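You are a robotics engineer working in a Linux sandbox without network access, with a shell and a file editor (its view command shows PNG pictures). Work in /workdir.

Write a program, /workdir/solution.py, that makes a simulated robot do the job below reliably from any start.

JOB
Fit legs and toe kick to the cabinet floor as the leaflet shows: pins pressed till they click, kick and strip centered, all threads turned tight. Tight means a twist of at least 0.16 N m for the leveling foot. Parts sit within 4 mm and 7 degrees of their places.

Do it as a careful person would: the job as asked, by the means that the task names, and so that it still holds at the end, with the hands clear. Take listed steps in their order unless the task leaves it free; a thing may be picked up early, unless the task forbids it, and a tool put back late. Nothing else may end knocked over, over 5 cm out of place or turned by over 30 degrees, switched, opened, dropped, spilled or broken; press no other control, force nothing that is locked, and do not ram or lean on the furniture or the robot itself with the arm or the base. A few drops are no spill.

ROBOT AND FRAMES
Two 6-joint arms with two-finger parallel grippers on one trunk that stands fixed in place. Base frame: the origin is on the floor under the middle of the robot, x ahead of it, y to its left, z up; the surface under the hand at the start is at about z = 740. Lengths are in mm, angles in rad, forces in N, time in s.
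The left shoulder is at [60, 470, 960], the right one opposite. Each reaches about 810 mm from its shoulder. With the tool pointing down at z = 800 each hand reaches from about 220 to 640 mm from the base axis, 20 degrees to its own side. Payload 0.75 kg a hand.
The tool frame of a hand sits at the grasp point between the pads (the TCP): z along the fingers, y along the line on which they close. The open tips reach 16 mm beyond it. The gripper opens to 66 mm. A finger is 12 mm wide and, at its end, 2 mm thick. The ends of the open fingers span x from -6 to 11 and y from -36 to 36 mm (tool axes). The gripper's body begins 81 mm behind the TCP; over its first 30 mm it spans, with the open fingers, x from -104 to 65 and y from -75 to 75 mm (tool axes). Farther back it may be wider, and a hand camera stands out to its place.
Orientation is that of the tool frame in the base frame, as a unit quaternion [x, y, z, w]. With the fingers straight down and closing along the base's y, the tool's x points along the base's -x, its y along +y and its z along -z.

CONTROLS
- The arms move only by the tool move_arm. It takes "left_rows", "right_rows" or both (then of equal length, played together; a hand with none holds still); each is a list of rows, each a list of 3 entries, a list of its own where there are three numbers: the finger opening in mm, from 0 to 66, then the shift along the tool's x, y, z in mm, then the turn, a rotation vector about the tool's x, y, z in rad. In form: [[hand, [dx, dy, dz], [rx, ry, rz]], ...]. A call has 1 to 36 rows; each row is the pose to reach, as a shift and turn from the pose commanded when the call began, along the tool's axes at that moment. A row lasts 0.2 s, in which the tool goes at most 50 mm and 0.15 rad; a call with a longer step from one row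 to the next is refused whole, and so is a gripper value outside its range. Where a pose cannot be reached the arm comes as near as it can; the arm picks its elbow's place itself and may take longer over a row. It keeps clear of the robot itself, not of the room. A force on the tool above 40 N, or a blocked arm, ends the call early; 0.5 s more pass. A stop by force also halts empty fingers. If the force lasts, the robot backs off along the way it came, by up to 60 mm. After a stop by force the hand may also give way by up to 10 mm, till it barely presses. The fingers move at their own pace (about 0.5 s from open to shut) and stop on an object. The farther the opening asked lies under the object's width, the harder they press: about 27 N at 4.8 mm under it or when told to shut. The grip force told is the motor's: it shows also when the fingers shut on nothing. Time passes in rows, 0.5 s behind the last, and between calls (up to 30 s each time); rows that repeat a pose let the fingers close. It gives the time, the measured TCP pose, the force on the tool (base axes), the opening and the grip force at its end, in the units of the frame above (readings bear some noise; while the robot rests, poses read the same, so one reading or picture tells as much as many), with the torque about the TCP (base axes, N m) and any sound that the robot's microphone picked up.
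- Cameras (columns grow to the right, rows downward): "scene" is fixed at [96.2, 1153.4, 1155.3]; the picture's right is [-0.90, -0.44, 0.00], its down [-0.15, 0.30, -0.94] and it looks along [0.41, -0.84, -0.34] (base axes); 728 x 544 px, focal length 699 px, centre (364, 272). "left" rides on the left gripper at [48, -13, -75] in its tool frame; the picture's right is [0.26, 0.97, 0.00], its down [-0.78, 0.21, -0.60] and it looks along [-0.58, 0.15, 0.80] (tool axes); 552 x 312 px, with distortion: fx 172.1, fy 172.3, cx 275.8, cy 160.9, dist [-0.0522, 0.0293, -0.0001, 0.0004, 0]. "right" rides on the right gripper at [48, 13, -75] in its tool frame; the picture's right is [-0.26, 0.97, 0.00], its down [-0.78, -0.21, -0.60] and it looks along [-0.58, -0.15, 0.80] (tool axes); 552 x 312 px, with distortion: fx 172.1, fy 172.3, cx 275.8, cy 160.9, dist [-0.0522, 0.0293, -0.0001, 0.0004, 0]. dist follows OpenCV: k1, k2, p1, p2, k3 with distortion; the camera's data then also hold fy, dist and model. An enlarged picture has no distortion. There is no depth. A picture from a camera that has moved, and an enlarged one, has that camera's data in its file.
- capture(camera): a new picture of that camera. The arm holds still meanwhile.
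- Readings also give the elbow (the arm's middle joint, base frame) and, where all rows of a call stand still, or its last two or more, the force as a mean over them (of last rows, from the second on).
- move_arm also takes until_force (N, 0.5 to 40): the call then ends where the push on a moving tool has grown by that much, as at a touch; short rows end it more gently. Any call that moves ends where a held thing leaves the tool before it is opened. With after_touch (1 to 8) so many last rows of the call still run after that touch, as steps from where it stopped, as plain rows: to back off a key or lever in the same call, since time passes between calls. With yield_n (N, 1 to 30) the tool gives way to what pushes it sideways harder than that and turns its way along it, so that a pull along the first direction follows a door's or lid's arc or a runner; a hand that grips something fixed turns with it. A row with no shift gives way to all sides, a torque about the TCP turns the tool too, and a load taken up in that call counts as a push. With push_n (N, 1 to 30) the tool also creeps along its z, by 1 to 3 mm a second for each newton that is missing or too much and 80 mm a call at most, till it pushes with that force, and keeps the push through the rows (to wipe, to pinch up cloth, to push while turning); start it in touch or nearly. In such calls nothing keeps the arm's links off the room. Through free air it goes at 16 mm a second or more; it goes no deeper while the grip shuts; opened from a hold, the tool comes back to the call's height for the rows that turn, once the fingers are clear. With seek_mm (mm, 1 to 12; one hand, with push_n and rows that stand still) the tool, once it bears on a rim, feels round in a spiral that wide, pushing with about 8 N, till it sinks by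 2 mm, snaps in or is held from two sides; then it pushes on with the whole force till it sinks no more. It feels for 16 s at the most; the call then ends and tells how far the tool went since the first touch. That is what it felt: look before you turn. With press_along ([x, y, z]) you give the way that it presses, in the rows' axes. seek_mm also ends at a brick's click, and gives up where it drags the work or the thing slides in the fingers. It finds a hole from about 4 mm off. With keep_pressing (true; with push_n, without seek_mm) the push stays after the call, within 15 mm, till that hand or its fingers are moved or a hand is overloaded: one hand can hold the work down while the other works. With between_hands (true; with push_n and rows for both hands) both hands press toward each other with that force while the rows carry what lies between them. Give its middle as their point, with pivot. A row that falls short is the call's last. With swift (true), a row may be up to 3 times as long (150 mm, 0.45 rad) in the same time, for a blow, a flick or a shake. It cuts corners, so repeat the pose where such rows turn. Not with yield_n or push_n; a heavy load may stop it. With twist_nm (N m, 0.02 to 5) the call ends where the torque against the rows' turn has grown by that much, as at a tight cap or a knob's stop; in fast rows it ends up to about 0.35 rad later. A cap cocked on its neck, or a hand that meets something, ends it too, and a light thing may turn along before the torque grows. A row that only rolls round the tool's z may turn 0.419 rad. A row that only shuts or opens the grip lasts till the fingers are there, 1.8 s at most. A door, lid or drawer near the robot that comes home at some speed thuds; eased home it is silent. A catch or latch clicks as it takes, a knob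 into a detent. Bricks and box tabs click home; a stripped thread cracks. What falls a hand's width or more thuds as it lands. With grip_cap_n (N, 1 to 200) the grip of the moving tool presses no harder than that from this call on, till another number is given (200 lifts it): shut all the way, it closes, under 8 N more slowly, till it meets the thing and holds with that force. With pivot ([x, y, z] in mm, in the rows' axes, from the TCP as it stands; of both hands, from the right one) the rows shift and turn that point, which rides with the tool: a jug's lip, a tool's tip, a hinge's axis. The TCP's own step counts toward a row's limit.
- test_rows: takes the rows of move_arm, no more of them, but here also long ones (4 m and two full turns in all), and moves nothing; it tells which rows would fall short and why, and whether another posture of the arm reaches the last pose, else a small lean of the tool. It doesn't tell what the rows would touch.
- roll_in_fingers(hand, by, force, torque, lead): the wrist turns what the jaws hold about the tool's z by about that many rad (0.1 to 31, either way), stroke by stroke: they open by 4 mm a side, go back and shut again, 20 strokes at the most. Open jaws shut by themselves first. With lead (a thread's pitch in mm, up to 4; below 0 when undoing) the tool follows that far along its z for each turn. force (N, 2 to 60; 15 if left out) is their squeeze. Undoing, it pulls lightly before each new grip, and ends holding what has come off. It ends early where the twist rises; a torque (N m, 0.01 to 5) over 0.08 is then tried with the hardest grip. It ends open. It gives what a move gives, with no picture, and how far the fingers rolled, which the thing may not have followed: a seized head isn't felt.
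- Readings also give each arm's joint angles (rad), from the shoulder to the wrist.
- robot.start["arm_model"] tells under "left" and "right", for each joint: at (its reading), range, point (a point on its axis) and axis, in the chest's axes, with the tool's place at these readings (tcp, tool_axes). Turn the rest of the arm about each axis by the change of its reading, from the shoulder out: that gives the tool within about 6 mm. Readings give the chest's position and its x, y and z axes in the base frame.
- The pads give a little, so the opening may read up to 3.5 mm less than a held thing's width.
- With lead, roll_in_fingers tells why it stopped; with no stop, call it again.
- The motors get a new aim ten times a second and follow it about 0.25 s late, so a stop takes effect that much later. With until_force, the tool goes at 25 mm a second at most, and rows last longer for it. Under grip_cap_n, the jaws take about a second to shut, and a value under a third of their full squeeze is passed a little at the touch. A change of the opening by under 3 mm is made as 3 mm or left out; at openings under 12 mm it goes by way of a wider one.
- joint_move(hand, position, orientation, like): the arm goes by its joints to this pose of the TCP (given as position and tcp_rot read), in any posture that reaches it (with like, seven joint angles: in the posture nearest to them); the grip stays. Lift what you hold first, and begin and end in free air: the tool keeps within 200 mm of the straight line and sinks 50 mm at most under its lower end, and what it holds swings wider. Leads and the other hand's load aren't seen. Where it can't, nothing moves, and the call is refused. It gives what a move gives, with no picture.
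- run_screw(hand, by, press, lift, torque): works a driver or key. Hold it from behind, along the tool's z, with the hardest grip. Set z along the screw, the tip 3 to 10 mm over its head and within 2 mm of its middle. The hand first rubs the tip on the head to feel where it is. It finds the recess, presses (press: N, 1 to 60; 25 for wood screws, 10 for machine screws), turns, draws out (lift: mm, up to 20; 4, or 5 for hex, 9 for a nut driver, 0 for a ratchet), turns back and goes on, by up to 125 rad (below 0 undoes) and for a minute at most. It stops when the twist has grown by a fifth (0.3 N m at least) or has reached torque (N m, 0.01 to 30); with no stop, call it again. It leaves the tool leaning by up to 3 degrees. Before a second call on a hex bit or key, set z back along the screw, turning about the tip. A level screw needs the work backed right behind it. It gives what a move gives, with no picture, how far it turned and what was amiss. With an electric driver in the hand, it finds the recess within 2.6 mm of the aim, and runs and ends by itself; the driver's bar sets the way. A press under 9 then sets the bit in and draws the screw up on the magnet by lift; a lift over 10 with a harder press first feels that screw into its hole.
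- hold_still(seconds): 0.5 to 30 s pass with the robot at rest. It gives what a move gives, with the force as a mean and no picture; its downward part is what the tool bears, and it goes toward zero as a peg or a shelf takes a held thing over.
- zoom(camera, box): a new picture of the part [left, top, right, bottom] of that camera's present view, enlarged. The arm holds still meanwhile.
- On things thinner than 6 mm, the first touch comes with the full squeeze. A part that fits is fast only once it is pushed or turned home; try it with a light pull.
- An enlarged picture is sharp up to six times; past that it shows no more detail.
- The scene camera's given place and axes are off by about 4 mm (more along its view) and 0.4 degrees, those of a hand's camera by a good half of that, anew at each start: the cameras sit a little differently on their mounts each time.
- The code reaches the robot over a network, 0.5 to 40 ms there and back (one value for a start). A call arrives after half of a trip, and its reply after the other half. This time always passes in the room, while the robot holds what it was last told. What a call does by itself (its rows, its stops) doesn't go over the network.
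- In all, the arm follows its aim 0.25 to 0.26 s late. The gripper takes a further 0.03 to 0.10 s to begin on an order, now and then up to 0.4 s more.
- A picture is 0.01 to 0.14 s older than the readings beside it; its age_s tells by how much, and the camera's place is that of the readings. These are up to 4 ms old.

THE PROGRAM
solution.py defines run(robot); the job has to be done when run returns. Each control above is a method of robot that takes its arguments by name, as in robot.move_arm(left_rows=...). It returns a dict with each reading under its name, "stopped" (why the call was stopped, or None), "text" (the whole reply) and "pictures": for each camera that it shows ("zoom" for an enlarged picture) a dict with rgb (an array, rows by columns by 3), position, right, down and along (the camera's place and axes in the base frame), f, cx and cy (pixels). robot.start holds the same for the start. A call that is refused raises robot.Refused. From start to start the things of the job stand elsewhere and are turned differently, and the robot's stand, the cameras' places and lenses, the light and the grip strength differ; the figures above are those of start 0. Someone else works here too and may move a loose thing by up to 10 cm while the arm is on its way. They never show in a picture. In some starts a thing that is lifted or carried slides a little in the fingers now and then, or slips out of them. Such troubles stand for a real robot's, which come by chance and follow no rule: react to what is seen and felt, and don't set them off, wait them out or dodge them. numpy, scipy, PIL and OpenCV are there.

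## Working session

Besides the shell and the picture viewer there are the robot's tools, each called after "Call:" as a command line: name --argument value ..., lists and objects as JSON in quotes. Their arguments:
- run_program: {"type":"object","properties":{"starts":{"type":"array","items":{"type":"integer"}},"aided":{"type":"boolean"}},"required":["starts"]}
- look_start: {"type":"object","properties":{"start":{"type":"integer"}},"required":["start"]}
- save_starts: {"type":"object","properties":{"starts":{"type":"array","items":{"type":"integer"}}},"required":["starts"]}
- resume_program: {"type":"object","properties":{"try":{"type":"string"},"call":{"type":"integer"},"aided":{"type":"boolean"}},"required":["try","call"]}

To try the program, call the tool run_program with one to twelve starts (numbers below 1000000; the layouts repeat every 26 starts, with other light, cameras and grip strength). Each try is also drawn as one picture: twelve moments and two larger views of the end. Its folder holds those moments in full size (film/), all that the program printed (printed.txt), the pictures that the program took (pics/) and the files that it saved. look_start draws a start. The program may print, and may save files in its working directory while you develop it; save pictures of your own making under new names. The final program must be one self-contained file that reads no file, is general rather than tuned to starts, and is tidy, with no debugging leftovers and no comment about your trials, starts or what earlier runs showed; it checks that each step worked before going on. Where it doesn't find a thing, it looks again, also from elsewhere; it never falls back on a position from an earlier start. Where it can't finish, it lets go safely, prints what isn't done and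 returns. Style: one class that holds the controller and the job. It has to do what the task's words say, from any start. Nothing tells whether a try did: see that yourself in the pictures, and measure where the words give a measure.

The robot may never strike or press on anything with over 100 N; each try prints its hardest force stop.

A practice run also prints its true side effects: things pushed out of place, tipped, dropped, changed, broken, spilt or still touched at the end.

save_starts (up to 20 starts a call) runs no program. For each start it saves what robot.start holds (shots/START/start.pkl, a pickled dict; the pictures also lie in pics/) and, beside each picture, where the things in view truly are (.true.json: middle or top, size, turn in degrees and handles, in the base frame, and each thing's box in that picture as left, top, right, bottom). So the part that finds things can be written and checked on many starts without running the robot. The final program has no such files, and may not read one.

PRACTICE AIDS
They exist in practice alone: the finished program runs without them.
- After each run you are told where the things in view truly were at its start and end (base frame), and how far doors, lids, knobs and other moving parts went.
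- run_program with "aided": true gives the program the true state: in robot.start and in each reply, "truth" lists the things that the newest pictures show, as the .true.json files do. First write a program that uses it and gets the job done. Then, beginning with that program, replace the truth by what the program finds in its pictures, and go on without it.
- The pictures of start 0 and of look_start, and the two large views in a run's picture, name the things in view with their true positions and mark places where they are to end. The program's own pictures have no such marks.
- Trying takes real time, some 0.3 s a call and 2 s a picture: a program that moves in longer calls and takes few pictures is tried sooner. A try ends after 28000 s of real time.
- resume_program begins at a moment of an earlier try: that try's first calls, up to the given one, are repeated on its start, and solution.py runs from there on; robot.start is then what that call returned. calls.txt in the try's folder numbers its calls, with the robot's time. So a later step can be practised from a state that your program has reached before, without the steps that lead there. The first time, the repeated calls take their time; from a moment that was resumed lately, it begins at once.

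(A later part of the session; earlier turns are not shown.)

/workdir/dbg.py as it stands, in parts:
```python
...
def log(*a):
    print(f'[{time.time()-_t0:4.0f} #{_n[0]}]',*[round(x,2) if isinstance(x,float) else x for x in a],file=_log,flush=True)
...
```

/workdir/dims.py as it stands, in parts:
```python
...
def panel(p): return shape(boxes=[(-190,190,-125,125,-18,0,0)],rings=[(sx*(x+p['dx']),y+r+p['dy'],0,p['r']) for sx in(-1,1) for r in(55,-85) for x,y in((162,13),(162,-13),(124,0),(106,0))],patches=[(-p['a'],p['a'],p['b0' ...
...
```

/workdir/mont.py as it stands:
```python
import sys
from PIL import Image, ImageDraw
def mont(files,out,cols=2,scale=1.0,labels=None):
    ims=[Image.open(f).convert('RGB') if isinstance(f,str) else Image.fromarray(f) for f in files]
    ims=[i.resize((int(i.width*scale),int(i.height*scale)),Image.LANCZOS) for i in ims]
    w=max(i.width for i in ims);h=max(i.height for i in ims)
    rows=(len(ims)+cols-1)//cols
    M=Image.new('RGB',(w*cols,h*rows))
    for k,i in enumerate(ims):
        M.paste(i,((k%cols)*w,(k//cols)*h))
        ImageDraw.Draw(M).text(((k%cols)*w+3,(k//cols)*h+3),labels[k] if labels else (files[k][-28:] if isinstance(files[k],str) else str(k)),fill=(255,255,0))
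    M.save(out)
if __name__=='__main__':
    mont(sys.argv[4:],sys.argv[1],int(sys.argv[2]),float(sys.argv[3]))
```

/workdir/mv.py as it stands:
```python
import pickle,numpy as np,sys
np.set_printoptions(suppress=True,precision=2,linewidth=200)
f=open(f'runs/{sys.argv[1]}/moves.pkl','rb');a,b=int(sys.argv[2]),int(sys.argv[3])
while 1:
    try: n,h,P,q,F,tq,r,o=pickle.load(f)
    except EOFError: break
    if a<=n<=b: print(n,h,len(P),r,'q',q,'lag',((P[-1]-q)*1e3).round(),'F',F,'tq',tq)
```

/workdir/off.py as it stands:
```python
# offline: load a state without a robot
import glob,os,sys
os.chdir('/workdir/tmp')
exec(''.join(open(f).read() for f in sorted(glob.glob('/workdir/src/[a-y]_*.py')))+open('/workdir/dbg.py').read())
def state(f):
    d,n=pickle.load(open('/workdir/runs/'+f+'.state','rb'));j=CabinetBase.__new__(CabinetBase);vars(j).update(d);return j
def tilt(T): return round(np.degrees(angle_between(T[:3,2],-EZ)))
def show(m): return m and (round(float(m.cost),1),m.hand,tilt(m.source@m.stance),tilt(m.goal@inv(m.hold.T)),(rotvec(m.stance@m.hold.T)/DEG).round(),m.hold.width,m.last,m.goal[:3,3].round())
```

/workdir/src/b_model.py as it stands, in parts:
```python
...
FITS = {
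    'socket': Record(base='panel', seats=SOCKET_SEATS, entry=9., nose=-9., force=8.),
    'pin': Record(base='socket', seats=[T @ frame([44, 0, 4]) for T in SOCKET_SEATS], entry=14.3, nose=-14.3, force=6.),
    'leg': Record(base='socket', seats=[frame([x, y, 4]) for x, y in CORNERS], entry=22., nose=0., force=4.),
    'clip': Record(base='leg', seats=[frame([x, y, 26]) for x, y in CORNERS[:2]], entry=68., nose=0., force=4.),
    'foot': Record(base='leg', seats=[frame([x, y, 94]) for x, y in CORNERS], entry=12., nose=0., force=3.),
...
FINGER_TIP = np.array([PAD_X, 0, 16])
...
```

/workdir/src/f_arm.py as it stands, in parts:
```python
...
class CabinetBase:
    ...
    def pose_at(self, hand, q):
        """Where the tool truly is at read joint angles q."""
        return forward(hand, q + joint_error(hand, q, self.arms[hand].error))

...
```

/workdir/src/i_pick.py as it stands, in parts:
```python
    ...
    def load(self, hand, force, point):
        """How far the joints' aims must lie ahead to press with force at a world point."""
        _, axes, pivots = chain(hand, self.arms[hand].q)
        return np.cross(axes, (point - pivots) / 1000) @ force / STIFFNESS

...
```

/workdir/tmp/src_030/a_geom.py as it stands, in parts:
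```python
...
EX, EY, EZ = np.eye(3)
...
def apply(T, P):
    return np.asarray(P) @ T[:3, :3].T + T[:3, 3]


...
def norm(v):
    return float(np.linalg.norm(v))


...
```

```bash
cd /workdir; echo == 4; sed -n '/STEP pin 0/,$p' runs/032_start4/log.txt | cut -c1-170 | head -30; echo == 2; sed -n '/STEP pin 1/,$p' runs/032_start2/log.txt | cut -c1-170 | head -40; echo == 7;  sed -n '/STEP socket 3/,$p' runs/032_start7/log.txt | cut -c1-170 | head
```

```text
== 4
[ 932 #167] STEP pin 0
[ 941 #167] PICK pin [277. 636. 748.] left cost 11.21 last True tilt 40 50 swing [ 0.  0. -0.] w 16.0 to [455. 330. 762.]
[ 971 #170]   fit pin 0.8 98 [-2.1  0.5 -2.6  1.7  1.2  0.9] sd [1 1 5 6 6 3]
[ 974 #171] settle [-0.5  0.3 -0.8] trim [-1.  2.  0.  0. -0. -1.]
[ 982 #174]   fit pin 0.79 73 [ 1.8 -0.1 -1.8  0.6  0.9 -0.8] sd [1 1 3 7 5 6]
[1014 #178]   fit pin 0.73 70 [ 0.1  0.2 -0.2  0.1  0.5 -0.1] sd [2 1 5 7 8 6]
[1014 #178]   fit socket 0.75 201 [-2.5  1.5 -0.9 -0.1  0.2  0.2] sd [1 3 1 2 2 2]
[1029 #180] settle [-0.2 -0.2  0.5] trim [-0. -1.  4. -1. -1.  1.]
[1030 #181]   fit socket 0.76 284 [ 2.9 -2.   0.7  0.1 -0.  -0. ] sd [ 7 22  8  1  2  2]
[1030 #181]   fit pin 0.73 45 [-0.7 -0.9  0.3  0.2 -0.1 -0. ] sd [2 6 3 3 3 4]
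[1050 #183]   peck True [0. 0.] [ 0.5  1.1 -4.1]
[1061 #184]   sink 0.0 9.77 [ 1.8 -0.8  9.8  0.6 -0.3 -0.5] [-10.5   4.7  27.2]
[1061 #184] TROUBLE RuntimeError('the pin did not go down') insert:1944
[1061 #184] RECOVER [('left', 14.4, True), ('right', 0.0, False)]
[1074 #185] TROUBLE RuntimeError('no free way for the left hand') travel:1067 < hover:1481 < put_down:1710 < recover:1993
== 2
[1470 #247] STEP pin 1
[1478 #247] PICK pin [371. 457. 748.] left cost 11.32 last False tilt 0 0 swing [ 0. -0. -0.] w 16.0 to [475.  75. 766.]
[1501 #250]   fit pin 0.85 104 [ 1.1 -1.  -2.4 -0.2 -1.1 -0.5] sd [2 0 4 7 5 3]
[1510 #253] settle [ 0.5  0.7 -0.4] trim [ 0.  0. -2.  3.  1. -7.]
[1517 #256]   fit pin 0.79 44 [-0.1  0.2 -1.3 -0.   0.1  0.3] sd [ 3  1  5  8 11  5]
[1546 #262] PICK pin [478.  72. 766.] right cost 8.01 last True tilt 50 40 swing [-0. -0. -0.] w 16.0 to [472.   1. 762.]
[1568 #266]   fit pin 0.78 86 [-1.2 -0.2  1.  -0.   0.1  0.8] sd [3 1 2 7 4 4]
[1572 #267] settle [0.9 0.5 1.8] trim [-1.  3. -5.  2.  5. -3.]
[1592 #270]   fit pin 0.67 39 [ 0.9 -0.2  0.9 -0.2 -2.  -0.2] sd [3 1 5 7 9 7]
[1618 #274]   fit pin 0.87 35 [-0.1 -0.   0.3 -0.1 -0.4 -0.1] sd [ 6  2  9  8 16  8]
[1618 #274]   fit socket 0.73 268 [-0.  -1.1 -1.3  0.2 -0.   0.1] sd [1 1 2 2 2 2]
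[1628 #276] settle [-0.1 -0.8  1.8] trim [-1. -3.  5. -1. -2.  4.]
[1629 #277]   fit socket 0.65 104 [ 0.7 -0.3  0.9 -0.   0.  -0. ] sd [11 20 12  2  2  2]
[1629 #277]   fit pin 0.66 41 [-0.3 -0.1  0.6  0.1 -0.  -0. ] sd [3 5 4 3 3 4]
[1662 #280]   peck False [0. 0.] [ 4.4 -3.   6. ]
[1691 #283]   peck False [-0.3  0.5] [1.  0.7 8. ]
[1716 #286]   peck False [-0.3 -0.5] [-1.8  1.   6. ]
[1745 #289]   peck False [ 0.6 -0. ] [ 1.3 -0.9  8.2]
[1756 #292]   fit pin 0.85 37 [-0.2 -0.2  0.6 -0.1  0.2 -0.1] sd [ 6  2  8  8 16  8]
[1756 #292]   fit socket 0.74 268 [-0.8 -1.2 -1.7  0.2 -0.   0.1] sd [1 1 2 2 2 2]
[1784 #295] settle [ 0.5 -0.5 -0.4] trim [-2.  3. -3. -1. -0.  2.]
[1812 #298]   peck False [0. 0.] [ 2.  -2.5  6.8]
[1839 #301]   peck False [-1.2  0.1] [ 1.7 -3.3  5.9]
[1855 #303]   peck True [ 0.6 -1.1] [-0.1 -1.8 -3.7]
[1866 #304]   sink 0.0 3.99 [ 2.6 -0.   4.   0.5 -0.6 -0.5] [-5.3 -6.6 13.8]
[1898 #312]   fit pin 0.9 77 [ 1.6  0.6  5.3  0.2 -0.9 -0.1] sd [ 1  2  3  7  5 50]
[1908 #314] settle [ 2.  -1.5 -0.1] trim [-1.  4. -4.  2.  3. -1.]
[2008 #319] TROUBLE RuntimeError('a pin did not click') press:1746
[2008 #319] RECOVER [('left', 0.0, False), ('right', 26.3, False)]
[2015 #323]   fit pin 0.82 77 [ 0.9  0.1  6.4  0.3 -2.  -0.2] sd [ 1  3  3  7  5 50]
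[2025 #325] settle [-0.7 -2.1 -1.3] trim [ 1. 10. -7. -2.  2.  0.]
[2118 #330] TROUBLE RuntimeError('a pin did not click') press:1746
[2118 #330] RECOVER [('left', 0.0, False), ('right', 26.3, False)]
[2125 #334]   fit pin 0.22 52 [ 0.   0.5 -1.3  0.1 -0.  -0. ] sd [ 2  8  9  7  7 50]
[2130 #336] settle [-1.3  1.1 -1.8] trim [-1.  4. -4.  1.  4. -5.]
[2215 #341] PICK pin [472.   1. 762.] left cost 1.93 last True tilt 15 15 swing [-0. -0.  0.] w 16.0 to [472.   1. 762.]
[2221 #344]   fit pin 0.23 77 [ 7.4  2.2  0.9  0.  -0.   0. ] sd [ 4  3  6  7  7 50]
[2368 #407] TROUBLE RuntimeError('a pin was not found') rediscover:1289 < pick:1537
[2368 #407] RECOVER [('left', 0.0, False), ('right', 0.0, False)]
[2531 #471] TROUBLE RuntimeError('a pin was not found') rediscover:1289 < bring:1895 < insert:1939
== 7
[ 862 #153] STEP socket 3
[ 862 #153] PICK socket [658. 273. 758.] left cost 9.12 last True tilt 10 10 swing [ 0. -0. 24.] w 36.9 to [289. -17. 758.]
[ 884 #157]   fit socket 0.88 261 [-0.1 -0.5 -0.7 -0.3 -0.1  0. ] sd [1 1 3 3 3 2]
[ 887 #158] settle [0.7 0.3 0.7] trim [ -1.   8. -10.   0.   5.  -0.]
[ 892 #159] TROUBLE RuntimeError('the fingers missed the socket') pick:1547
[ 892 #159] RECOVER [('left', 39.6, True), ('right', 0.0, False)]
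[ 898 #160] TROUBLE RuntimeError('no free way for the left hand') travel:1067 < hover:1481 < put_down:1710 < recover:1993
```

```bash
cd /workdir/runs/032_start2/ov; python3 /workdir/mont.py /workdir/tmp/m.png 3 0.6 0292_socket.jpg 0312_pin.jpg 0323_pin.jpg 0334_pin.jpg 0344_pin.jpg ../../032_start7/ov/0157_socket.jpg; cd /workdir; python3 - <<'E'
exec(open('/workdir/off.py').read())
j=state('032_start2/pin0')
f=open('/workdir/runs/032_start2/moves.pkl','rb')
c=j.panel.T@FITS['pin'].seats[1]
while 1:
    try: n,h,P,q,F,tq,r,o=pickle.load(f)
    except EOFError: break
    if 313<=n<=341:
        T=j.pose_at(h,q);print(n,h,len(P),r,'q2',q[2].round(2),tilt(T),'tip',apply(T,FINGER_TIP)-apply(c,14*EZ),'F',F)
E
```

```text
313 left 3 True q2 0.93 23 tip [0.8 0.9 5.5] F [ 1.2 -0.8  3.4]
314 left 6 True q2 0.93 23 tip [-1.3  0.8  5.5] F [0.8 1.2 3.9]
315 left 6 True q2 0.91 23 tip [5.4 0.  4.3] F [-3.9  5.6 25.1]
316 left 11 True q2 0.91 22 tip [6.1 1.  3.4] F [ 4.6 -2.5 32.9]
317 left 15 True q2 0.91 22 tip [6.7 2.2 2.6] F [ 4.2 -2.8 37.6]
318 left 19 True q2 0.92 21 tip [  6.6  10.6 -15.4] F [ 14.7 -12.9  29.1]
319 left 6 True q2 0.89 20 tip [ 8.6 10.4 11.8] F [ 1.4 -1.4 -5.5]
320 left 5 True q2 0.86 20 tip [ 9.3 11.2 50.4] F [ 0.4 -0.8 -4.3]
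321 left 2 True q2 0.88 23 tip [ 1.  -1.8 45.2] F [ 6.3 -5.   0.7]
322 left 4 True q2 0.9 23 tip [-0.3 -1.5 28.8] F [ 1.6 -0.9  3.3]
324 left 3 True q2 0.92 23 tip [-1.  -2.3  7.2] F [ 1.4 -0.4  4.5]
325 left 6 True q2 0.94 23 tip [0.6 1.  6.7] F [-2.4  3.4  6. ]
326 left 7 True q2 0.9 23 tip [8.8 0.4 4.3] F [-3.6  5.6 23.6]
327 left 12 True q2 0.91 22 tip [10.7  5.9  1.6] F [-6.5  7.4 25.3]
328 left 15 True q2 0.92 20 tip [  9.6  13.3 -16.3] F [11.5 -7.2 24.1]
329 left 19 True q2 0.93 20 tip [  1.7   8.4 -14.1] F [ 4.6 -5.8 21. ]
330 left 5 True q2 0.91 20 tip [ 1.7  9.2 13.2] F [ 9.3 -8.6 -3.4]
331 left 5 True q2 0.87 19 tip [ 3.6 10.3 48.8] F [ 2.  -0.5 -5.3]
332 left 2 True q2 0.89 23 tip [ 0.3 -1.7 46.9] F [ 5.  -4.1  1.7]
333 left 3 True q2 0.91 23 tip [-2.7 -0.9 21.9] F [ 0.8 -1.   2.2]
335 left 3 True q2 0.93 23 tip [-0.3 -1.7  8.9] F [ 1.8 -1.4  2.7]
336 left 6 True q2 0.92 23 tip [ 0.4 -2.3  7.2] F [ 2.1 -1.1  3.7]
337 left 6 True q2 0.92 23 tip [10.1  6.3  1. ] F [-2.8  5.5 19.7]
338 left 13 True q2 0.93 22 tip [10.   7.8  0.9] F [-3.8  3.9 18.6]
339 left 14 True q2 0.91 21 tip [13.1  9.9 -1.7] F [ 8.5 -4.2 32.7]
340 left 20 True q2 0.93 21 tip [11.4 10.9 -0.3] F [10.3 -7.8 28.6]
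341 left 6 True q2 0.92 21 tip [11.3 11.7 27.2] F [ 3.  -2.9 -4.5]
```

View /workdir/tmp/m.png

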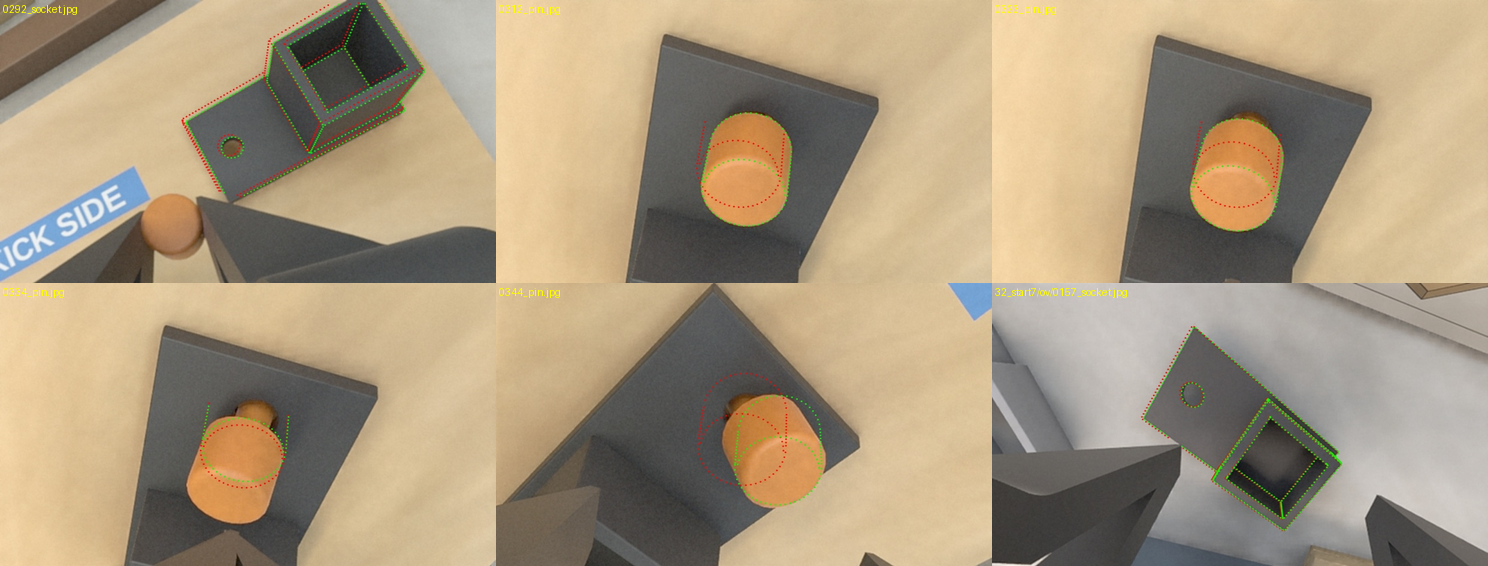

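```bash
cd /workdir; cat > t11.py <<'E'
exec(open('/workdir/off.py').read())
import re
run=sys.argv[1]
for d in sorted(glob.glob('/workdir/runs/%s_start*'%run)):
  s=d.split('start')[1];txt=open(d+'/log.txt').read()
  f=open(d+'/moves.pkl','rb');L=[]
  while 1:
    try: L.append(pickle.load(f))
    except EOFError: break
  j=state(d.split('/')[-1]+'/survey')
  snaps=[int(x) for x in re.findall(r'#(\d+)\] TEXT[^\n]*snap',txt)]
  sinks={int(a):float(b) for a,b in re.findall(r'#(\d+)\]   sink 0.0 (\S+)',txt)}
  for n0 in snaps:
    i=[k for k,x in enumerate(L) if x[0]==n0][0]
    sk=max(k for k in sinks if k<=n0)
    if sk==n0: print(s,'snap in sink',sinks[sk],L[i][4][2]);continue
    k=i
    while L[k-1][4][2]>11 and L[k-1][0]>sk+3: k-=1
    h=L[i][1];T0=j.pose_at(h,L[k-1][3])
    print(s,h[0],'rest',sinks[sk],'tilt',tilt(T0),'q2 %.2f q3 %.2f'%tuple(L[k][3][2:4]),' '.join('%s%.0f'%(apply(j.pose_at(h,x[3]),FINGER_TIP)-apply(T0,FINGER_TIP),x[4][2]) for x in L[k:i+1]))
E
python3 t11.py 032
```

```text
0 snap in sink -0.3 14.0
0 l rest 3.24 tilt 0 q2 1.05 q3 -0.01 [ 1.6 -4.1 -3.7]20
0 l rest 1.95 tilt 0 q2 2.23 q3 -0.02 [ 0.4  0.4 -7.3]17
0 l rest 3.63 tilt 0 q2 1.66 q3 -0.01 [ 0.2  0.5 -8.4]16
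1 l rest 1.91 tilt 0 q2 1.65 q3 0.02 [-1.2 -0.  -8.7]22
1 l rest 1.36 tilt 0 q2 0.94 q3 0.02 [-0.7  0.6 -7.6]17
1 l rest 3.09 tilt 0 q2 2.20 q3 0.02 [ 0.3 -3.  -2.3]24 [-0.  -2.  -2.2]25 [ 0.4 -0.6 -6.1]25
1 l rest 0.72 tilt 0 q2 1.54 q3 0.01 [ 0.1  0.4 -6.7]20
10 l rest 4.24 tilt 0 q2 1.70 q3 -0.01 [-0.3 -2.5 -8. ]18
10 l rest 3.43 tilt 0 q2 0.85 q3 -0.01 [-0.2 -2.1 -5.1]19 [-0.3  0.9 -8.6]16
10 l rest 3.78 tilt 0 q2 2.20 q3 -0.01 [ 0.2  0.  -8. ]18
10 l rest 4.1 tilt 1 q2 1.46 q3 -0.01 [-0.7 -2.1 -3.6]22 [-0.3  0.9 -7.1]26
2 l rest 1.83 tilt 0 q2 1.47 q3 0.06 [-1.4  1.9 -9.5]20
3 l rest 3.4 tilt 0 q2 1.45 q3 -0.00 [-0.7 -1.1 -6.9]20
3 r rest 4.97 tilt 12 q2 0.85 q3 -0.04 [ 0.2 -0.  -1.6]23 [ 0.1  0.2 -5.2]26
3 l rest 3.72 tilt 0 q2 1.99 q3 -0.01 [ 0.  -2.9 -3.9]25 [ 0.1 -2.9 -4. ]29 [ 0.4  0.3 -8.1]27
3 l rest 3.22 tilt 0 q2 1.17 q3 -0.00 [-0.1  0.  -9.6]19
5 l rest 3.43 tilt 0 q2 1.51 q3 0.02 [-1.2  0.1 -8.5]23
5 r rest 4.15 tilt 12 q2 0.97 q3 -0.02 [ 2.1  2.6 -0.6]22 [ 0.6 -0.9 -5.2]28
5 l rest 4.04 tilt 0 q2 2.01 q3 0.01 [-0.3  0.5 -5.4]20
5 l rest 5.34 tilt 0 q2 1.12 q3 0.01 [-0.2 -3.1 -3. ]20 [ 0.   0.8 -7.5]24
6 l rest 3.37 tilt 0 q2 1.63 q3 0.07 [-0.6 -3.4 -3.2]26 [-0.4 -3.3 -3.2]27 [-0.5 -0.8 -7. ]31
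6 l rest 4.09 tilt 0 q2 0.91 q3 0.06 [-0.6 -0.1 -6.9]20
6 l rest 0.88 tilt 0 q2 2.19 q3 0.07 [-0.7  0.  -7.5]20
6 l rest 3.94 tilt 0 q2 1.56 q3 0.08 [-0.2 -3.4 -4. ]23 [-0.3  0.5 -8.4]23
9 l rest 3.31 tilt 0 q2 1.68 q3 0.02 [-0.2  1.  -9.4]16
9 l rest 3.56 tilt 0 q2 0.76 q3 0.03 [ 0.5 -0.9 -4.2]19 [-1.1  1.9 -8. ]18
9 l rest 3.25 tilt 0 q2 2.16 q3 0.02 [-0.4  0.6 -9.6]21
9 l rest 4.41 tilt 0 q2 1.39 q3 0.03 [ 2.3  1.8 -6.9]21 [ 2.4  2.9 -7.1]22 [  2.3   4.3 -10.7]24
```

```bash
cd /workdir; grep -h "stopped in" runs/032_start*/log.txt | grep -v "torque grew" | cut -c1-200; echo == 6; grep -B3 -A3 "#773\]" runs/032_start6/log.txt | cut -c1-150 | head -8; sed -n '/STEP kick/,$p' runs/032_start6/log.txt | cut -c1-170 | tail -22; echo == 5;  sed -n '/#805\]/,/#820\]/p' runs/032_start5/log.txt | cut -c1-170; python3 mv.py 032_start5 808 815;python3 mv.py 032_start6 975 982
```

```text
[5293 #815] TEXT move_arm stopped in row 6 (left hand): the held thing left the tool; the commanded pose is now the measured one
[4955 #773] TEXT move_arm heard: thud | stopped in row 7 (left hand): the held thing left the tool; the commanded pose is now the measured one
== 6
[4933 #768]   fit strip 0.8 106 [-1.6  0.4  0.2 -0.  -0.   0. ] sd [ 3 35 13  5  7  1]
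[4937 #769] settle [0.4 0.1 0.6] trim [ 0. -1.  7.  2. -9. -1.]
[4946 #772]   fit strip 0.87 58 [-0.1  0.4  0.  -0.2 -0.4  0.1] sd [20  2 10  8 14  4]
[4955 #773] TEXT move_arm heard: thud | stopped in row 7 (left hand): the held thing left the tool; the commanded pose is now the measured one
[4955 #773] RECOVER [('left', 0.0, True), ('right', 59.8, False)]
[4955 #773] PICK kick [642. 191. 786.] left cost 5.43 last True tilt 21 25 swing [-6. -0.  0.] w 12.0 to [497. 172. 814.]
[4975 #778]   fit kick 0.93 155 [-2.9 -1.9 -0.2 -0.5 -0.  -0.4] sd [10 21 12  6  7  1]
[4981 #780] settle [-1.  -0.7 -0.6] trim [ 0.  4. -4. -6.  2.  5.]
[6487 #938] settle [-0.9 -0.4  0.2] trim [ 0.  3. -4. -3.  3.  2.]
[6523 #941]   fit kick 0.83 52 [ 3.2 -0.3 -0.5  0.   2.9 -0.2] sd [23  2 11  3 12  4]
[6537 #944]   fit kick 0.93 51 [-2.7  0.   1.5 -0.  -2.7 -0.1] sd [24  2 11  3 12  4]
[6537 #944]   fit panel 0.83 222 [-0.4 -1.8 -0.3  0.  -0.1  0.1] sd [2 5 4 2 2 2]
[6556 #947] settle [-0.7  0.1 -0.4] trim [-0. -6.  3.  2.  0. -3.]
[6585 #949]   trace 3 [ 0.   3.3 -4.   0.7 -0.2 -0.2] twist -0.04 F [-14.8   6.3  -3. ]
[6645 #950]   trace 5 [ 1.8  6.4 -7.2  1.   0.2 -0.2] twist -0.1 F [11.7 -6.1 -3.4]
[6694 #953]   shift [ 1.6  0.2  0.2  0.1 -0.2 -0. ]
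[6713 #954]   sink 0 -0.02 [-0.2  0.2 -0.  -0.  -0.4 -0.3] [ 0.4  0.9 10.4]
[6758 #959]   fit panel 0.95 231 [-0.1 -0.7 -0.4  0.   0.1 -0.2] sd [1 2 5 3 3 1]
[6765 #961]   fit panel 0.95 286 [ 0.2 -0.5  0.5  0.   0.   0.1] sd [1 2 4 3 3 1]
[6771 #963]   fit panel 0.95 284 [-1.  -0.4 -0.3 -0.1  0.1 -0.3] sd [1 2 4 3 3 1]
[6771 #963] BAR True [ 7.8 -0.6 -0.1  6.2 -0.  -0. ]
[6804 #967] settle [ 0.3 -0.4  0.6] trim [-1.  1.  1.  3. -1. -3.]
[6852 #969]   shift [ 0.4  0.2 -5.  -0.4  0.1 -0. ]
[6869 #970]   sink 0 -1.11 [ 0.3 -0.1 -1.1  0.2  0.5 -0.1] [ 7.  -5.3 -0.8]
[6931 #975]   fit panel 0.96 231 [-0.6 -0.7 -0.4 -0.   0.1 -0.1] sd [1 2 5 3 3 1]
[6937 #977]   fit panel 0.95 287 [ 0.9 -1.2  0.2  0.   0.1 -0. ] sd [1 2 4 3 3 1]
[6942 #979]   fit panel 0.95 286 [-0.7 -0.5 -0.2 -0.1  0.1 -0.2] sd [1 2 4 3 3 1]
[6948 #981]   fit panel 0.95 235 [ 1.1 -1.1  0.1 -0.1  0.   0.1] sd [2 2 5 3 3 1]
[6948 #981] BAR False [ 0.  -0.6 -0.1  6.2 -0.  -0. ]
[6948 #981] TROUBLE RuntimeError('the left hand was stopped on its way') travel:1073 < hover:1481 < put_down:1710 < stage_strip:1925 < complete:1965 < complete:1977
== 5
[5246 #805] PICK kick [639. 110. 786.] left cost 9.09 last True tilt 31 33 swing [10.  0. -0.] w 12.0 to [479.  93. 814.]
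[5267 #809]   fit kick 0.9 154 [-2.1 -0.1 -1.5 -0.1 -0.   0.2] sd [10 50 12  6  7  1]
[5275 #811] settle [ 0.5 -0.2  1.8] trim [ -2.   4. -11.  -3.   7.   2.]
[5285 #814]   fit kick 0.93 71 [ 0.7  0.2  0.1 -0.2  0.6 -0. ] sd [28  2 16  2 16  4]
[5293 #815] TEXT move_arm stopped in row 6 (left hand): the held thing left the tool; the commanded pose is now the measured one
[5293 #815] TROUBLE RuntimeError('the left hand was stopped on its way') travel:1073 < hover:1481 < aim:1596 < hook:1659 < insert:1937
[5293 #815] RECOVER [('left', 0.0, True), ('right', 60.1, False)]
[5309 #820] rediscover kick [600.  103.4 780. ]
808 left 3 True q [0.39 1.05 0.62 0.48 1.14 1.78] lag [  1.   4. -27.   4.   7.   3.] F [-7.5  3.9  1.5] tq [ 0.04 -0.17  0.07]
810 left 4 True q [0.39 1.12 0.65 0.51 1.05 1.73] lag [ -1. -11.   2.   3.  -8.  -1.] F [-0.2  0.4  2.8] tq [ 0.11  0.09 -0.09]
811 left 6 True q [0.39 1.1  0.69 0.5  1.03 1.73] lag [  0.  -5. -15.   4.   4.  -1.] F [-6.5  2.9  2.4] tq [-0.05  0.02  0.02]
812 left 1 True q [0.39 1.1  0.69 0.51 1.03 1.72] lag [  1.  -7. -11.  -2.  -0.   4.] F [-5.81  2.12  2.65] tq [ 0.14 -0.07 -0.03]
813 left 5 True q [0.38 1.07 0.66 0.49 1.1  1.75] lag [  0. -52. -19.  -3.  -2.   8.] F [ 3.9 -1.6 -8.6] tq [-0.03 -0.13  0.09]
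815 left 8 False q [0.46 0.76 1.05 0.52 1.11 1.81] lag [  29. -167.  157.   11.    6.   25.] F [ 3.8 -2.2  0.3] tq [ 0.05  0.18 -0.06]
976 left 7 True q [0.83 0.56 0.93 0.07 1.49 0.85] lag [ -2.  -5. -21.   0.   5.   3.] F [-7.6  8.6 -3.1] tq [-0.21 -0.19 -0.02]
978 left 7 True q [ 0.38  0.24  1.45  0.07  1.46 -0.18] lag [  1. -35.   4.  -1. -10.  -2.] F [ 9.5 -4.9  2.3] tq [0.01 0.2  0.03]
980 left 7 True q [0.82 0.53 0.98 0.07 1.48 0.25] lag [ -1.  -7. -11.   0.  -5.   2.] F [-9.   7.8 -3.5] tq [-0.16 -0.15  0.03]
982 left 13 True q [-0.23 -0.36  2.11  0.07  1.39 -0.2 ] lag [-10. -18.   1.   3.  -5.  -5.] F [5.  1.5 2.3] tq [-0.06  0.18  0.01]
```

```bash
cd /workdir; sed -n '/#12[0-9]\] STEP/,/#150\]/p' runs/032_start0/log.txt | cut -c1-150 | head -14; sed -n '/#43[0-9]\] PICK/,/#47[0-9]\] DONE/p' runs/032_start0/log.txt | cut -c1-150 | head -20;  grep -B6 -A8 "TROUBLE.*leg is not" runs/032_start1/log.txt | cut -c1-150; ls runs/032_start0/pics | sed -n '1,3p'; ls runs/032_start0/ov | awk '$0>="0128" && $0<"0140" || $0>="0430" && $0<"0470"' | tr '\n' ' '
```

```text
[ 787 #122] STEP socket 2
[ 788 #122] PICK socket [307. 470. 758.] left cost 0.15 last True tilt 5 5 swing [0. 0. 0.] w 36.9 to [334. 356. 758.]
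[ 801 #125]   fit socket 0.76 329 [-1.3  1.8 -1.1 -0.1 -0.1  0.4] sd [1 1 2 2 2 1]
[ 807 #127] settle [-0.   0.1  1.3] trim [ 0.  3. -5. -5.  2.  6.]
[ 817 #130]   fit socket 0.44 318 [-0.3 -0.6 -1.3 -0.6  1.3 -1. ] sd [1 1 2 3 1 1]
[ 846 #134]   fit socket 0.45 313 [-0.2 -0.2 -0.   0.2 -0.  -0.4] sd [1 1 2 4 2 2]
[ 849 #135] TROUBLE RuntimeError('the socket does not lie in the fingers as it should') sight_held:1523 < sight_target:1582 < aim:1597 < enter:1640 < 
[ 849 #135] RECOVER [('left', 39.1, True), ('right', 0.0, False)]
[ 887 #141] PICK socket [306. 472. 756.] left cost 0.16 last True tilt 5 5 swing [ 0. -0.  0.] w 36.9 to [334. 356. 758.]
[ 893 #144]   fit socket 0.76 329 [-0.2  1.2  0.1  0.  -0.1 -1.3] sd [1 1 2 2 2 1]
[ 897 #145] settle [ 0.1 -0.   0.2] trim [-2. -0. -0. -1. -4. -0.]
[ 905 #148]   fit socket 0.69 288 [-0.1  0.2 -1.1  0.2  0.1 -0. ] sd [1 1 1 2 1 1]
[ 928 #151]   fit socket 0.7 267 [-0.1 -0.1 -0.1 -0.  -0.   0. ] sd [1 1 2 3 2 2]
[ 928 #151]   fit panel 0.7 188 [-0.4  2.  -0.5  0.1  0.1  0.2] sd [2 1 5 2 1 1]
[2508 #477]   peck True [0. 0.] [-3.   1.  -3.8]
[2516 #478]   sink 9.0 -2.24 [-0.7  3.5  6.8 -0.1  0.1  0.5] [-0.6 -0.7  1.7]
[2523 #479]   sink 0.0 -1.43 [-0.7  3.5 -1.4 -0.2  0.3  0.6] [-1.7  0.5  6.9]
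[2541 #483]   fit leg 0.73 93 [-0.5  5.  -1.9  0.5 -0.3  0.4] sd [8 7 3 5 5 3]
[2551 #486]   fit leg 0.76 157 [-1.1  7.  -1.1 -0.   0.3  0.7] sd [4 4 5 3 3 5]
[2558 #489]   fit leg 0.75 125 [-0.2  7.1 -0.5  0.2  0.1  0.7] sd [6 4 5 3 4 4]
[2558 #489] TROUBLE RuntimeError('the leg is not at its place') confirm:1725 < insert:1948
[2558 #489] RECOVER [('left', 38.2, False), ('right', 38.2, False)]
[2558 #489] PICK leg [350.  56. 813.] left cost 0.0 last True tilt 0 0 swing [0. 0. 0.] w 28.0 to [350.  56. 762.]
[2576 #493]   fit leg 0.61 98 [ 0.2  0.2 -0.3 -0.2  0.4  0.7] sd [8 7 8 4 4 5]
[2584 #496] settle [-1.1 -1.3  0.2] trim [-0. -2.  5.  3. -4. -2.]
[2602 #499]   fit leg 0.64 154 [-0.1  0.4 -0.7 -0.5  0.2  0.2] sd [1 3 2 2 1 4]
[2612 #502]   fit leg 0.75 127 [-0.1 -0.1 -0.3 -0.  -0.2 -0.1] sd [2 5 3 3 2 5]
[2612 #502]   fit socket 0.87 261 [ 0.4  0.4  0.3 -0.   0.1  0.3] sd [1 2 5 2 2 2]
[2624 #505] settle [ 1.   0.6 -0.2] trim [-1. -8. 11.  4. -7.  1.]
000_left.json
000_left.png
000_right.json
0130_socket.jpg 0134_socket.jpg 0431_leg.jpg 0435_leg.jpg 0445_leg.jpg 0450_leg.jpg 0460_leg.jpg 0465_leg.jpg 0468_leg.jpg 0468_socket.jpg 
```

```bash
cd /workdir; awk -F'#' '{split($2,a,"]"); if (a[1]>=426 && a[1]<=466) print}' runs/032_start0/log.txt | cut -c1-140; echo; awk -F'#' '{split($2,a,"]"); if (a[1]>=458 && a[1]<=477) print}' runs/032_start1/log.txt | cut -c1-140; cd runs/032_start0/ov;  ls ../../032_start1/ov | awk '$0>="0460" && $0<"0478"' | tr '\n' ' '; python3 /workdir/mont.py /workdir/tmp/m.png 3 0.6 0130_socket.jpg 0148_socket.jpg 0435_leg.jpg 0450_leg.jpg 0465_leg.jpg 0431_leg.jpg
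```

```text
[2319 #427]   fit leg 0.73 165 [ 0.1 -0.9 -1.3 -0.1  0.1  0.1] sd [1 4 4 3 1 4]
[2319 #427] DONE leg 2 clock 651.1
[2319 #427] STATE leg2
[2319 #427] STEP leg 3
[2319 #427] PICK leg [587. -89. 791.] right cost 3.09 last True tilt 30 30 swing [ 0. -0.  0.] w 28.0 to [314.  57. 762.]
[2334 #431]   fit leg 0.62 136 [1.7 0.8 2.9 0.1 0.3 0.3] sd [7 4 4 2 4 5]
[2336 #432] settle [0.2 0.5 1.2] trim [ 0.  2. -5.  3.  5. -1.]
[2346 #435]   fit leg 0.38 215 [-4.9 -0.4  3.9  0.1 -3.3 -0.6] sd [4 2 3 3 5 6]
[2348 #436] TROUBLE RuntimeError('the leg does not lie in the fingers as it should') sight_held:1523 < pick:1549
[2348 #436] RECOVER [('left', 38.4, False), ('right', 28.6, True)]
[2367 #442] PICK leg [603. -87. 794.] right cost 4.41 last True tilt 35 35 swing [ 0.  0. -0.] w 28.0 to [314.  57. 762.]
[2373 #445]   fit leg 0.72 162 [-4.  -1.3 -0.5 -0.  -0.1  0.1] sd [5 3 2 2 4 4]
[2379 #447] settle [-1.   0.4  0.5] trim [ 2. -4.  5.  4.  1.  1.]
[2387 #450]   fit leg 0.38 182 [-1.9 -1.5  3.3  1.1 -0.3 -0.9] sd [3 2 4 4 6 6]
[2388 #451] TROUBLE RuntimeError('the leg does not lie in the fingers as it should') sight_held:1523 < pick:1549
[2388 #451] RECOVER [('left', 38.4, False), ('right', 27.3, True)]
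[2407 #457] PICK leg [613. -87. 793.] right cost 5.22 last True tilt 40 40 swing [-0.  0.  0.] w 28.0 to [314.  57. 762.]
[2412 #460]   fit leg 0.63 109 [-9.  -0.9 -0.2  0.   0.1  0.6] sd [7 5 3 3 4 5]
[2418 #462] settle [-0.2 -0.3  0.1] trim [-1. -2.  7.  0. -5.  3.]
[2426 #465]   fit leg 0.62 160 [-1.7 -0.7 -0.5  0.9 -1.1  0.4] sd [2 2 3 4 5 4]

[2440 #459]   fit leg 0.79 157 [-0.5 -1.4 -0.4 -0.1  0.1  0.1] sd [3 5 3 4 2 4]
[2440 #459] DONE leg 2 clock 690.5
[2440 #459] STATE leg2
[2440 #459] STEP leg 3
[2441 #459] PICK leg [594. -57. 791.] right cost 4.85 last True tilt 35 35 swing [ 0. -0.  0.] w 28.0 to [350.  56. 762.]
[2463 #464]   fit leg 0.68 94 [ 2.1 -0.9 -1.6  0.1 -0.2 -0.2] sd [7 7 4 4 5 3]
[2465 #465] settle [-0.2  0.7  1.8] trim [-1.  3. -8.  6.  6. -2.]
[2473 #468]   fit leg 0.73 75 [ 1.2  0.5 -1.6 -0.8  1.   0.5] sd [5 6 4 3 4 4]
[2486 #471]   fit leg 0.7 78 [-0.2  0.3 -0.5 -0.3 -0.3  0.2] sd [5 6 4 3 4 3]
[2486 #471]   fit socket 0.62 146 [ 1.  -6.3  0.2 -0.   0.  -0.2] sd [2 2 6 2 2 3]
[2498 #474] settle [ 1.1  1.6 -0.1] trim [-3.  1. -4.  1. -3. -5.]
[2500 #475]   fit socket 0.83 116 [-0.2  5.2 -0.7 -0.  -0.  -0. ] sd [ 3  3 23  2  2  1]
[2500 #475]   fit leg 0.0 0 [0. 0. 0. 0. 0. 0.] sd [ 6  6 16  4  4  4]
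[2508 #477]   peck True [0. 0.] [-3.   1.  -3.8]
0464_leg.jpg 0468_leg.jpg 0471_leg.jpg 0471_socket.jpg 0475_leg.jpg 0475_socket.jpg 
```

```bash
cd /workdir/runs/032_start0/ov; python3 /workdir/mont.py /workdir/tmp/m.png 3 0.6 0130_socket.jpg 0148_socket.jpg 0435_leg.jpg 0450_leg.jpg 0465_leg.jpg 0431_leg.jpg ../../032_start1/ov/0471_socket.jpg ../../032_start1/ov/0483_leg.jpg 0134_socket.jpg
```

```text
(no output)
```

View /workdir/tmp/m.png

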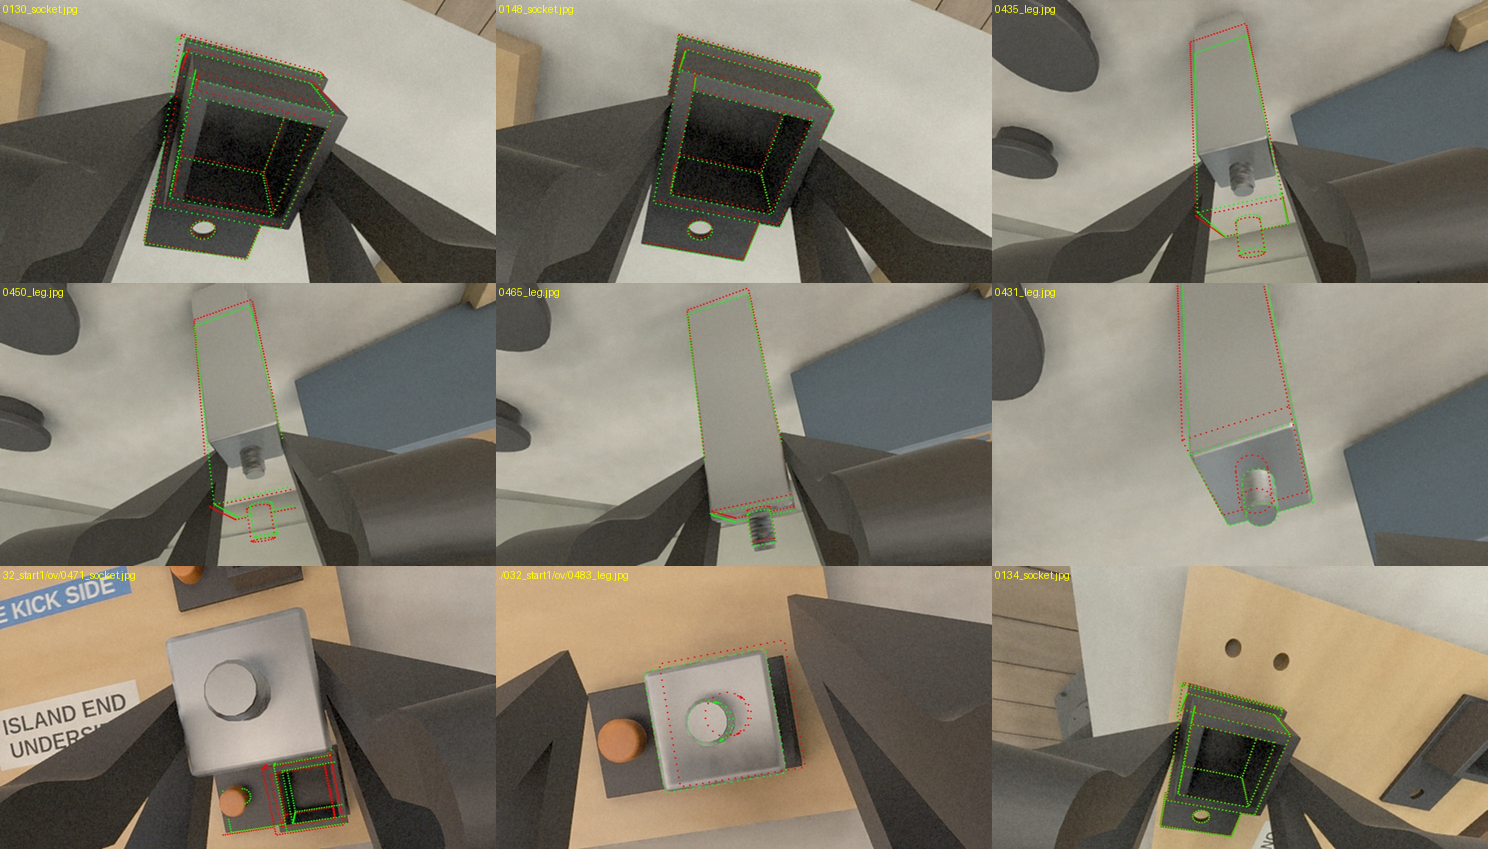

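```bash
cd /workdir; grep -E "BAR|sink" runs/032_start6/log.txt | tail -22 | cut -c1-110; ls runs/032_start6/pics | tail -8; cd runs/032_start6/ov; python3 /workdir/mont.py /workdir/tmp/m.png 3 0.6 0959_panel.jpg 0961_panel.jpg 0963_panel.jpg 0975_panel.jpg 0977_panel.jpg 0944_panel.jpg
```

```text
[2366 #438]   sink 55.0 -2.14 [-0.4  0.7 52.9  0.2  0.9  0. ] [ 0.3 -1.3  2.7]
[2376 #439]   sink 0.0 0.82 [-0.4 -0.1  0.8  0.1  1.1 -0.2] [-1.4  0.2 12.5]
[2466 #460]   sink 55.0 -0.95 [-1.1  1.3 54.1  0.1 -0.1  0.4] [ 1.5 -1.5  3.7]
[2483 #461]   sink 0.0 1.11 [-0.8 -0.1  1.1 -0.4 -0.7  0.2] [-1.5  1.6  4.5]
[2774 #518]   sink 5.0 0.18 [ 0.   0.1  5.2 -0.1 -0.1 -0.2] [ 1.3 -0.7  1.7]
[3272 #581]   sink 5.0 -0.79 [-0.3  0.6  4.2 -0.  -0.1  0.2] [ 0.1 -0.8  2. ]
[3991 #667]   sink 5.0 0.1 [-0.2  0.4  5.1 -0.  -0.2  0. ] [ 2.4 -1.1  8.8]
[4507 #725]   sink 5.0 -0.05 [0.5 0.9 5.  0.2 0.1 0.1] [-0.2  2.2  3.8]
[5158 #796]   sink 0 -1.74 [ 1.1  1.4 -1.7  0.  -0.1 -0. ] [ 0.6 -0.4  8.3]
[5226 #807] BAR False [ 0. -0. -0.  0.  0.  0.]
[5483 #827]   sink 0 -0.04 [-0.3  1.1 -0.   0.2 -0.  -0.1] [ 3.2 -0.5  9.9]
[5545 #838] BAR False [ 0. -0. -0.  0.  0.  0.]
[5779 #858]   sink 0 -1.12 [ 0.5  0.4 -1.1  0.1 -0.3 -0.1] [-2.  -0.6  8.2]
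[5837 #869] BAR False [ 0. -0. -0.  0.  0.  0.]
[6077 #890]   sink 0 -0.32 [-0.3  3.3 -0.3  0.3  0.  -0.2] [-2.8  1.   7.4]
[6142 #901] BAR False [ 0. -0. -0.  0.  0.  0.]
[6411 #922]   sink 0 -0.59 [ 0.2  1.7 -0.6  0.1 -0.2 -0. ] [-1.5  0.9  8.3]
[6471 #933] BAR False [ 0. -0. -0.  0.  0.  0.]
[6713 #954]   sink 0 -0.02 [-0.2  0.2 -0.  -0.  -0.4 -0.3] [ 0.4  0.9 10.4]
[6771 #963] BAR True [ 7.8 -0.6 -0.1  6.2 -0.  -0. ]
[6869 #970]   sink 0 -1.11 [ 0.3 -0.1 -1.1  0.2  0.5 -0.1] [ 7.  -5.3 -0.8]
[6948 #981] BAR False [ 0.  -0.6 -0.1  6.2 -0.  -0. ]
989_zoom.json
989_zoom.png
991_zoom.json
991_zoom.png
994_zoom.json
994_zoom.png
999_zoom.json
999_zoom.png
```

View /workdir/tmp/m.png

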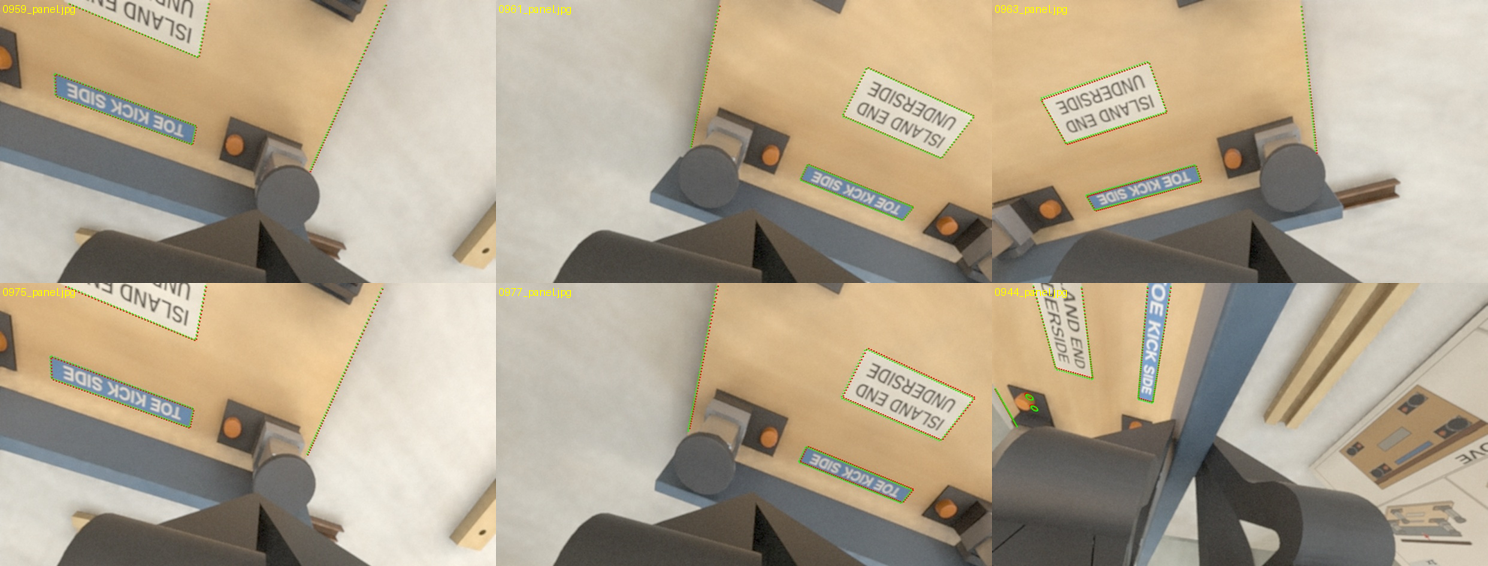

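```bash
cd /workdir; cat > t12.py <<'E'
import re,glob,sys,numpy as np
tot={}
for run in sys.argv[1:]:
  for d in sorted(glob.glob('runs/%s_start*'%run)):
    kind=None;k=0
    for l in open(d+'/log.txt'):
        m=re.search(r'PICK (\w+)',l)
        if m: kind=m.group(1);k=0;pk=l.split('tilt')[1].split('to')[0];continue
        if re.search('peck|sink|RECOVER|trace',l): kind=None
        m=re.search(r'#(\d+)\]   fit (\w+) (\S+) (\d+) \[(.*?)\] sd',l)
        if m and m.group(2)==kind:
            k+=1;v=np.array(m.group(5).split(),float);sc=float(m.group(3))
            if k==2: tot[kind]=tot.get(kind,0)+1
            if k>=2 and int(m.group(4))>15 and (sc<.5 or np.linalg.norm(v[:3])>4.5 or np.linalg.norm(v[3:])>4): print(d[5:],m.group(1),kind,'k',k,sc,v,pk)
print(tot)
E
python3 t12.py 030 032 | cut -c1-140; head -3 runs/032_start0/calls.txt; sed -n 440,446p runs/032_start0/calls.txt | cut -c1-200
```

```text
030_start10 370 pin k 2 0.05 [ 0.6 -0.2  0.9  0.   0.  -0.1]  50 40 lean 0 
030_start10 487 leg k 2 0.45 [-1.4  1.1 -0.8 -0.6 -1.2  0.5]  25 25 lean 0 
030_start3 170 socket k 4 0.18 [-0.1  0.1 -0.1 -0.  -0.   0. ]  0 0 lean 0 
030_start3 353 leg k 2 0.83 [-5.6  0.2 -0.1  0.1 -0.7  0.2]  30 30 lean 0 
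032_start0 130 socket k 2 0.44 [-0.3 -0.6 -1.3 -0.6  1.3 -1. ]  5 5 swing [0. 0. 0.] w 36.9 
032_start0 134 socket k 3 0.45 [-0.2 -0.2 -0.   0.2 -0.  -0.4]  5 5 swing [0. 0. 0.] w 36.9 
032_start0 397 leg k 2 0.43 [-0.7 -1.9  0.4  1.2  0.7 -0.8]  25 25 swing [ 0.  0. -0.] w 28.0 
032_start0 435 leg k 2 0.38 [-4.9 -0.4  3.9  0.1 -3.3 -0.6]  30 30 swing [ 0. -0.  0.] w 28.0 
032_start0 450 leg k 2 0.38 [-1.9 -1.5  3.3  1.1 -0.3 -0.9]  35 35 swing [ 0.  0. -0.] w 28.0 
032_start0 545 foot k 4 0.41 [-0.3  0.8  1.9  0.1  0.2 -0. ]  15 15 swing [ 0.  0. -0.] w 46.0 
032_start1 117 socket k 4 0.22 [-0.1 -0.   0.1 -0.  -0.   0. ]  10 10 swing [0. 0. 0.] w 36.9 
032_start1 547 clip k 2 0.91 [ 0.9  0.7  0.5 -3.8 -0.4 -3.4]  12 10 swing [-0. -6. -8.] w 37.0 
032_start10 497 clip k 3 0.86 [ 0.8  0.   0.6  0.   4.6 -0.2]  10 10 swing [ 0. -0.  0.] w 37.0 
032_start2 150 socket k 2 0.37 [ 1.2  0.4 -1.7 -0.1  1.3 -0.6]  0 0 swing [0. 0. 0.] w 36.9 
032_start3 185 socket k 4 0.18 [-0.1  0.   0.   0.  -0.  -0. ]  0 0 swing [0. 0. 0.] w 36.9 
032_start3 484 clip k 2 0.81 [-1.4 -0.9  1.3  5.1  0.2  2.2]  16 15 swing [-0.  6.  0.] w 37.0 
032_start5 169 socket k 3 0.66 [-0.   0.1  6.7 -0.5 -2.5 -0. ]  5 5 swing [-0. -0.  0.] w 36.9 
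032_start5 478 clip k 2 0.41 [ 0.7 -0.   2.4  0.1  0.5  0.3]  35 35 swing [0. 0. 0.] w 28.0 
{'socket': 77, 'pin': 107, 'leg': 75, 'clip': 23, 'foot': 32, 'strip': 7, 'kick': 10}
1 0.8 s joint_move
2 3.8 s move_arm
3 4.5 s joint_move
440 669.7 s move_arm
441 670.6 s move_arm
442 672.2 s move_arm
443 673.6 s move_arm
444 675.0 s move_arm
445 675.1 s zoom
446 676.7 s move_arm
```

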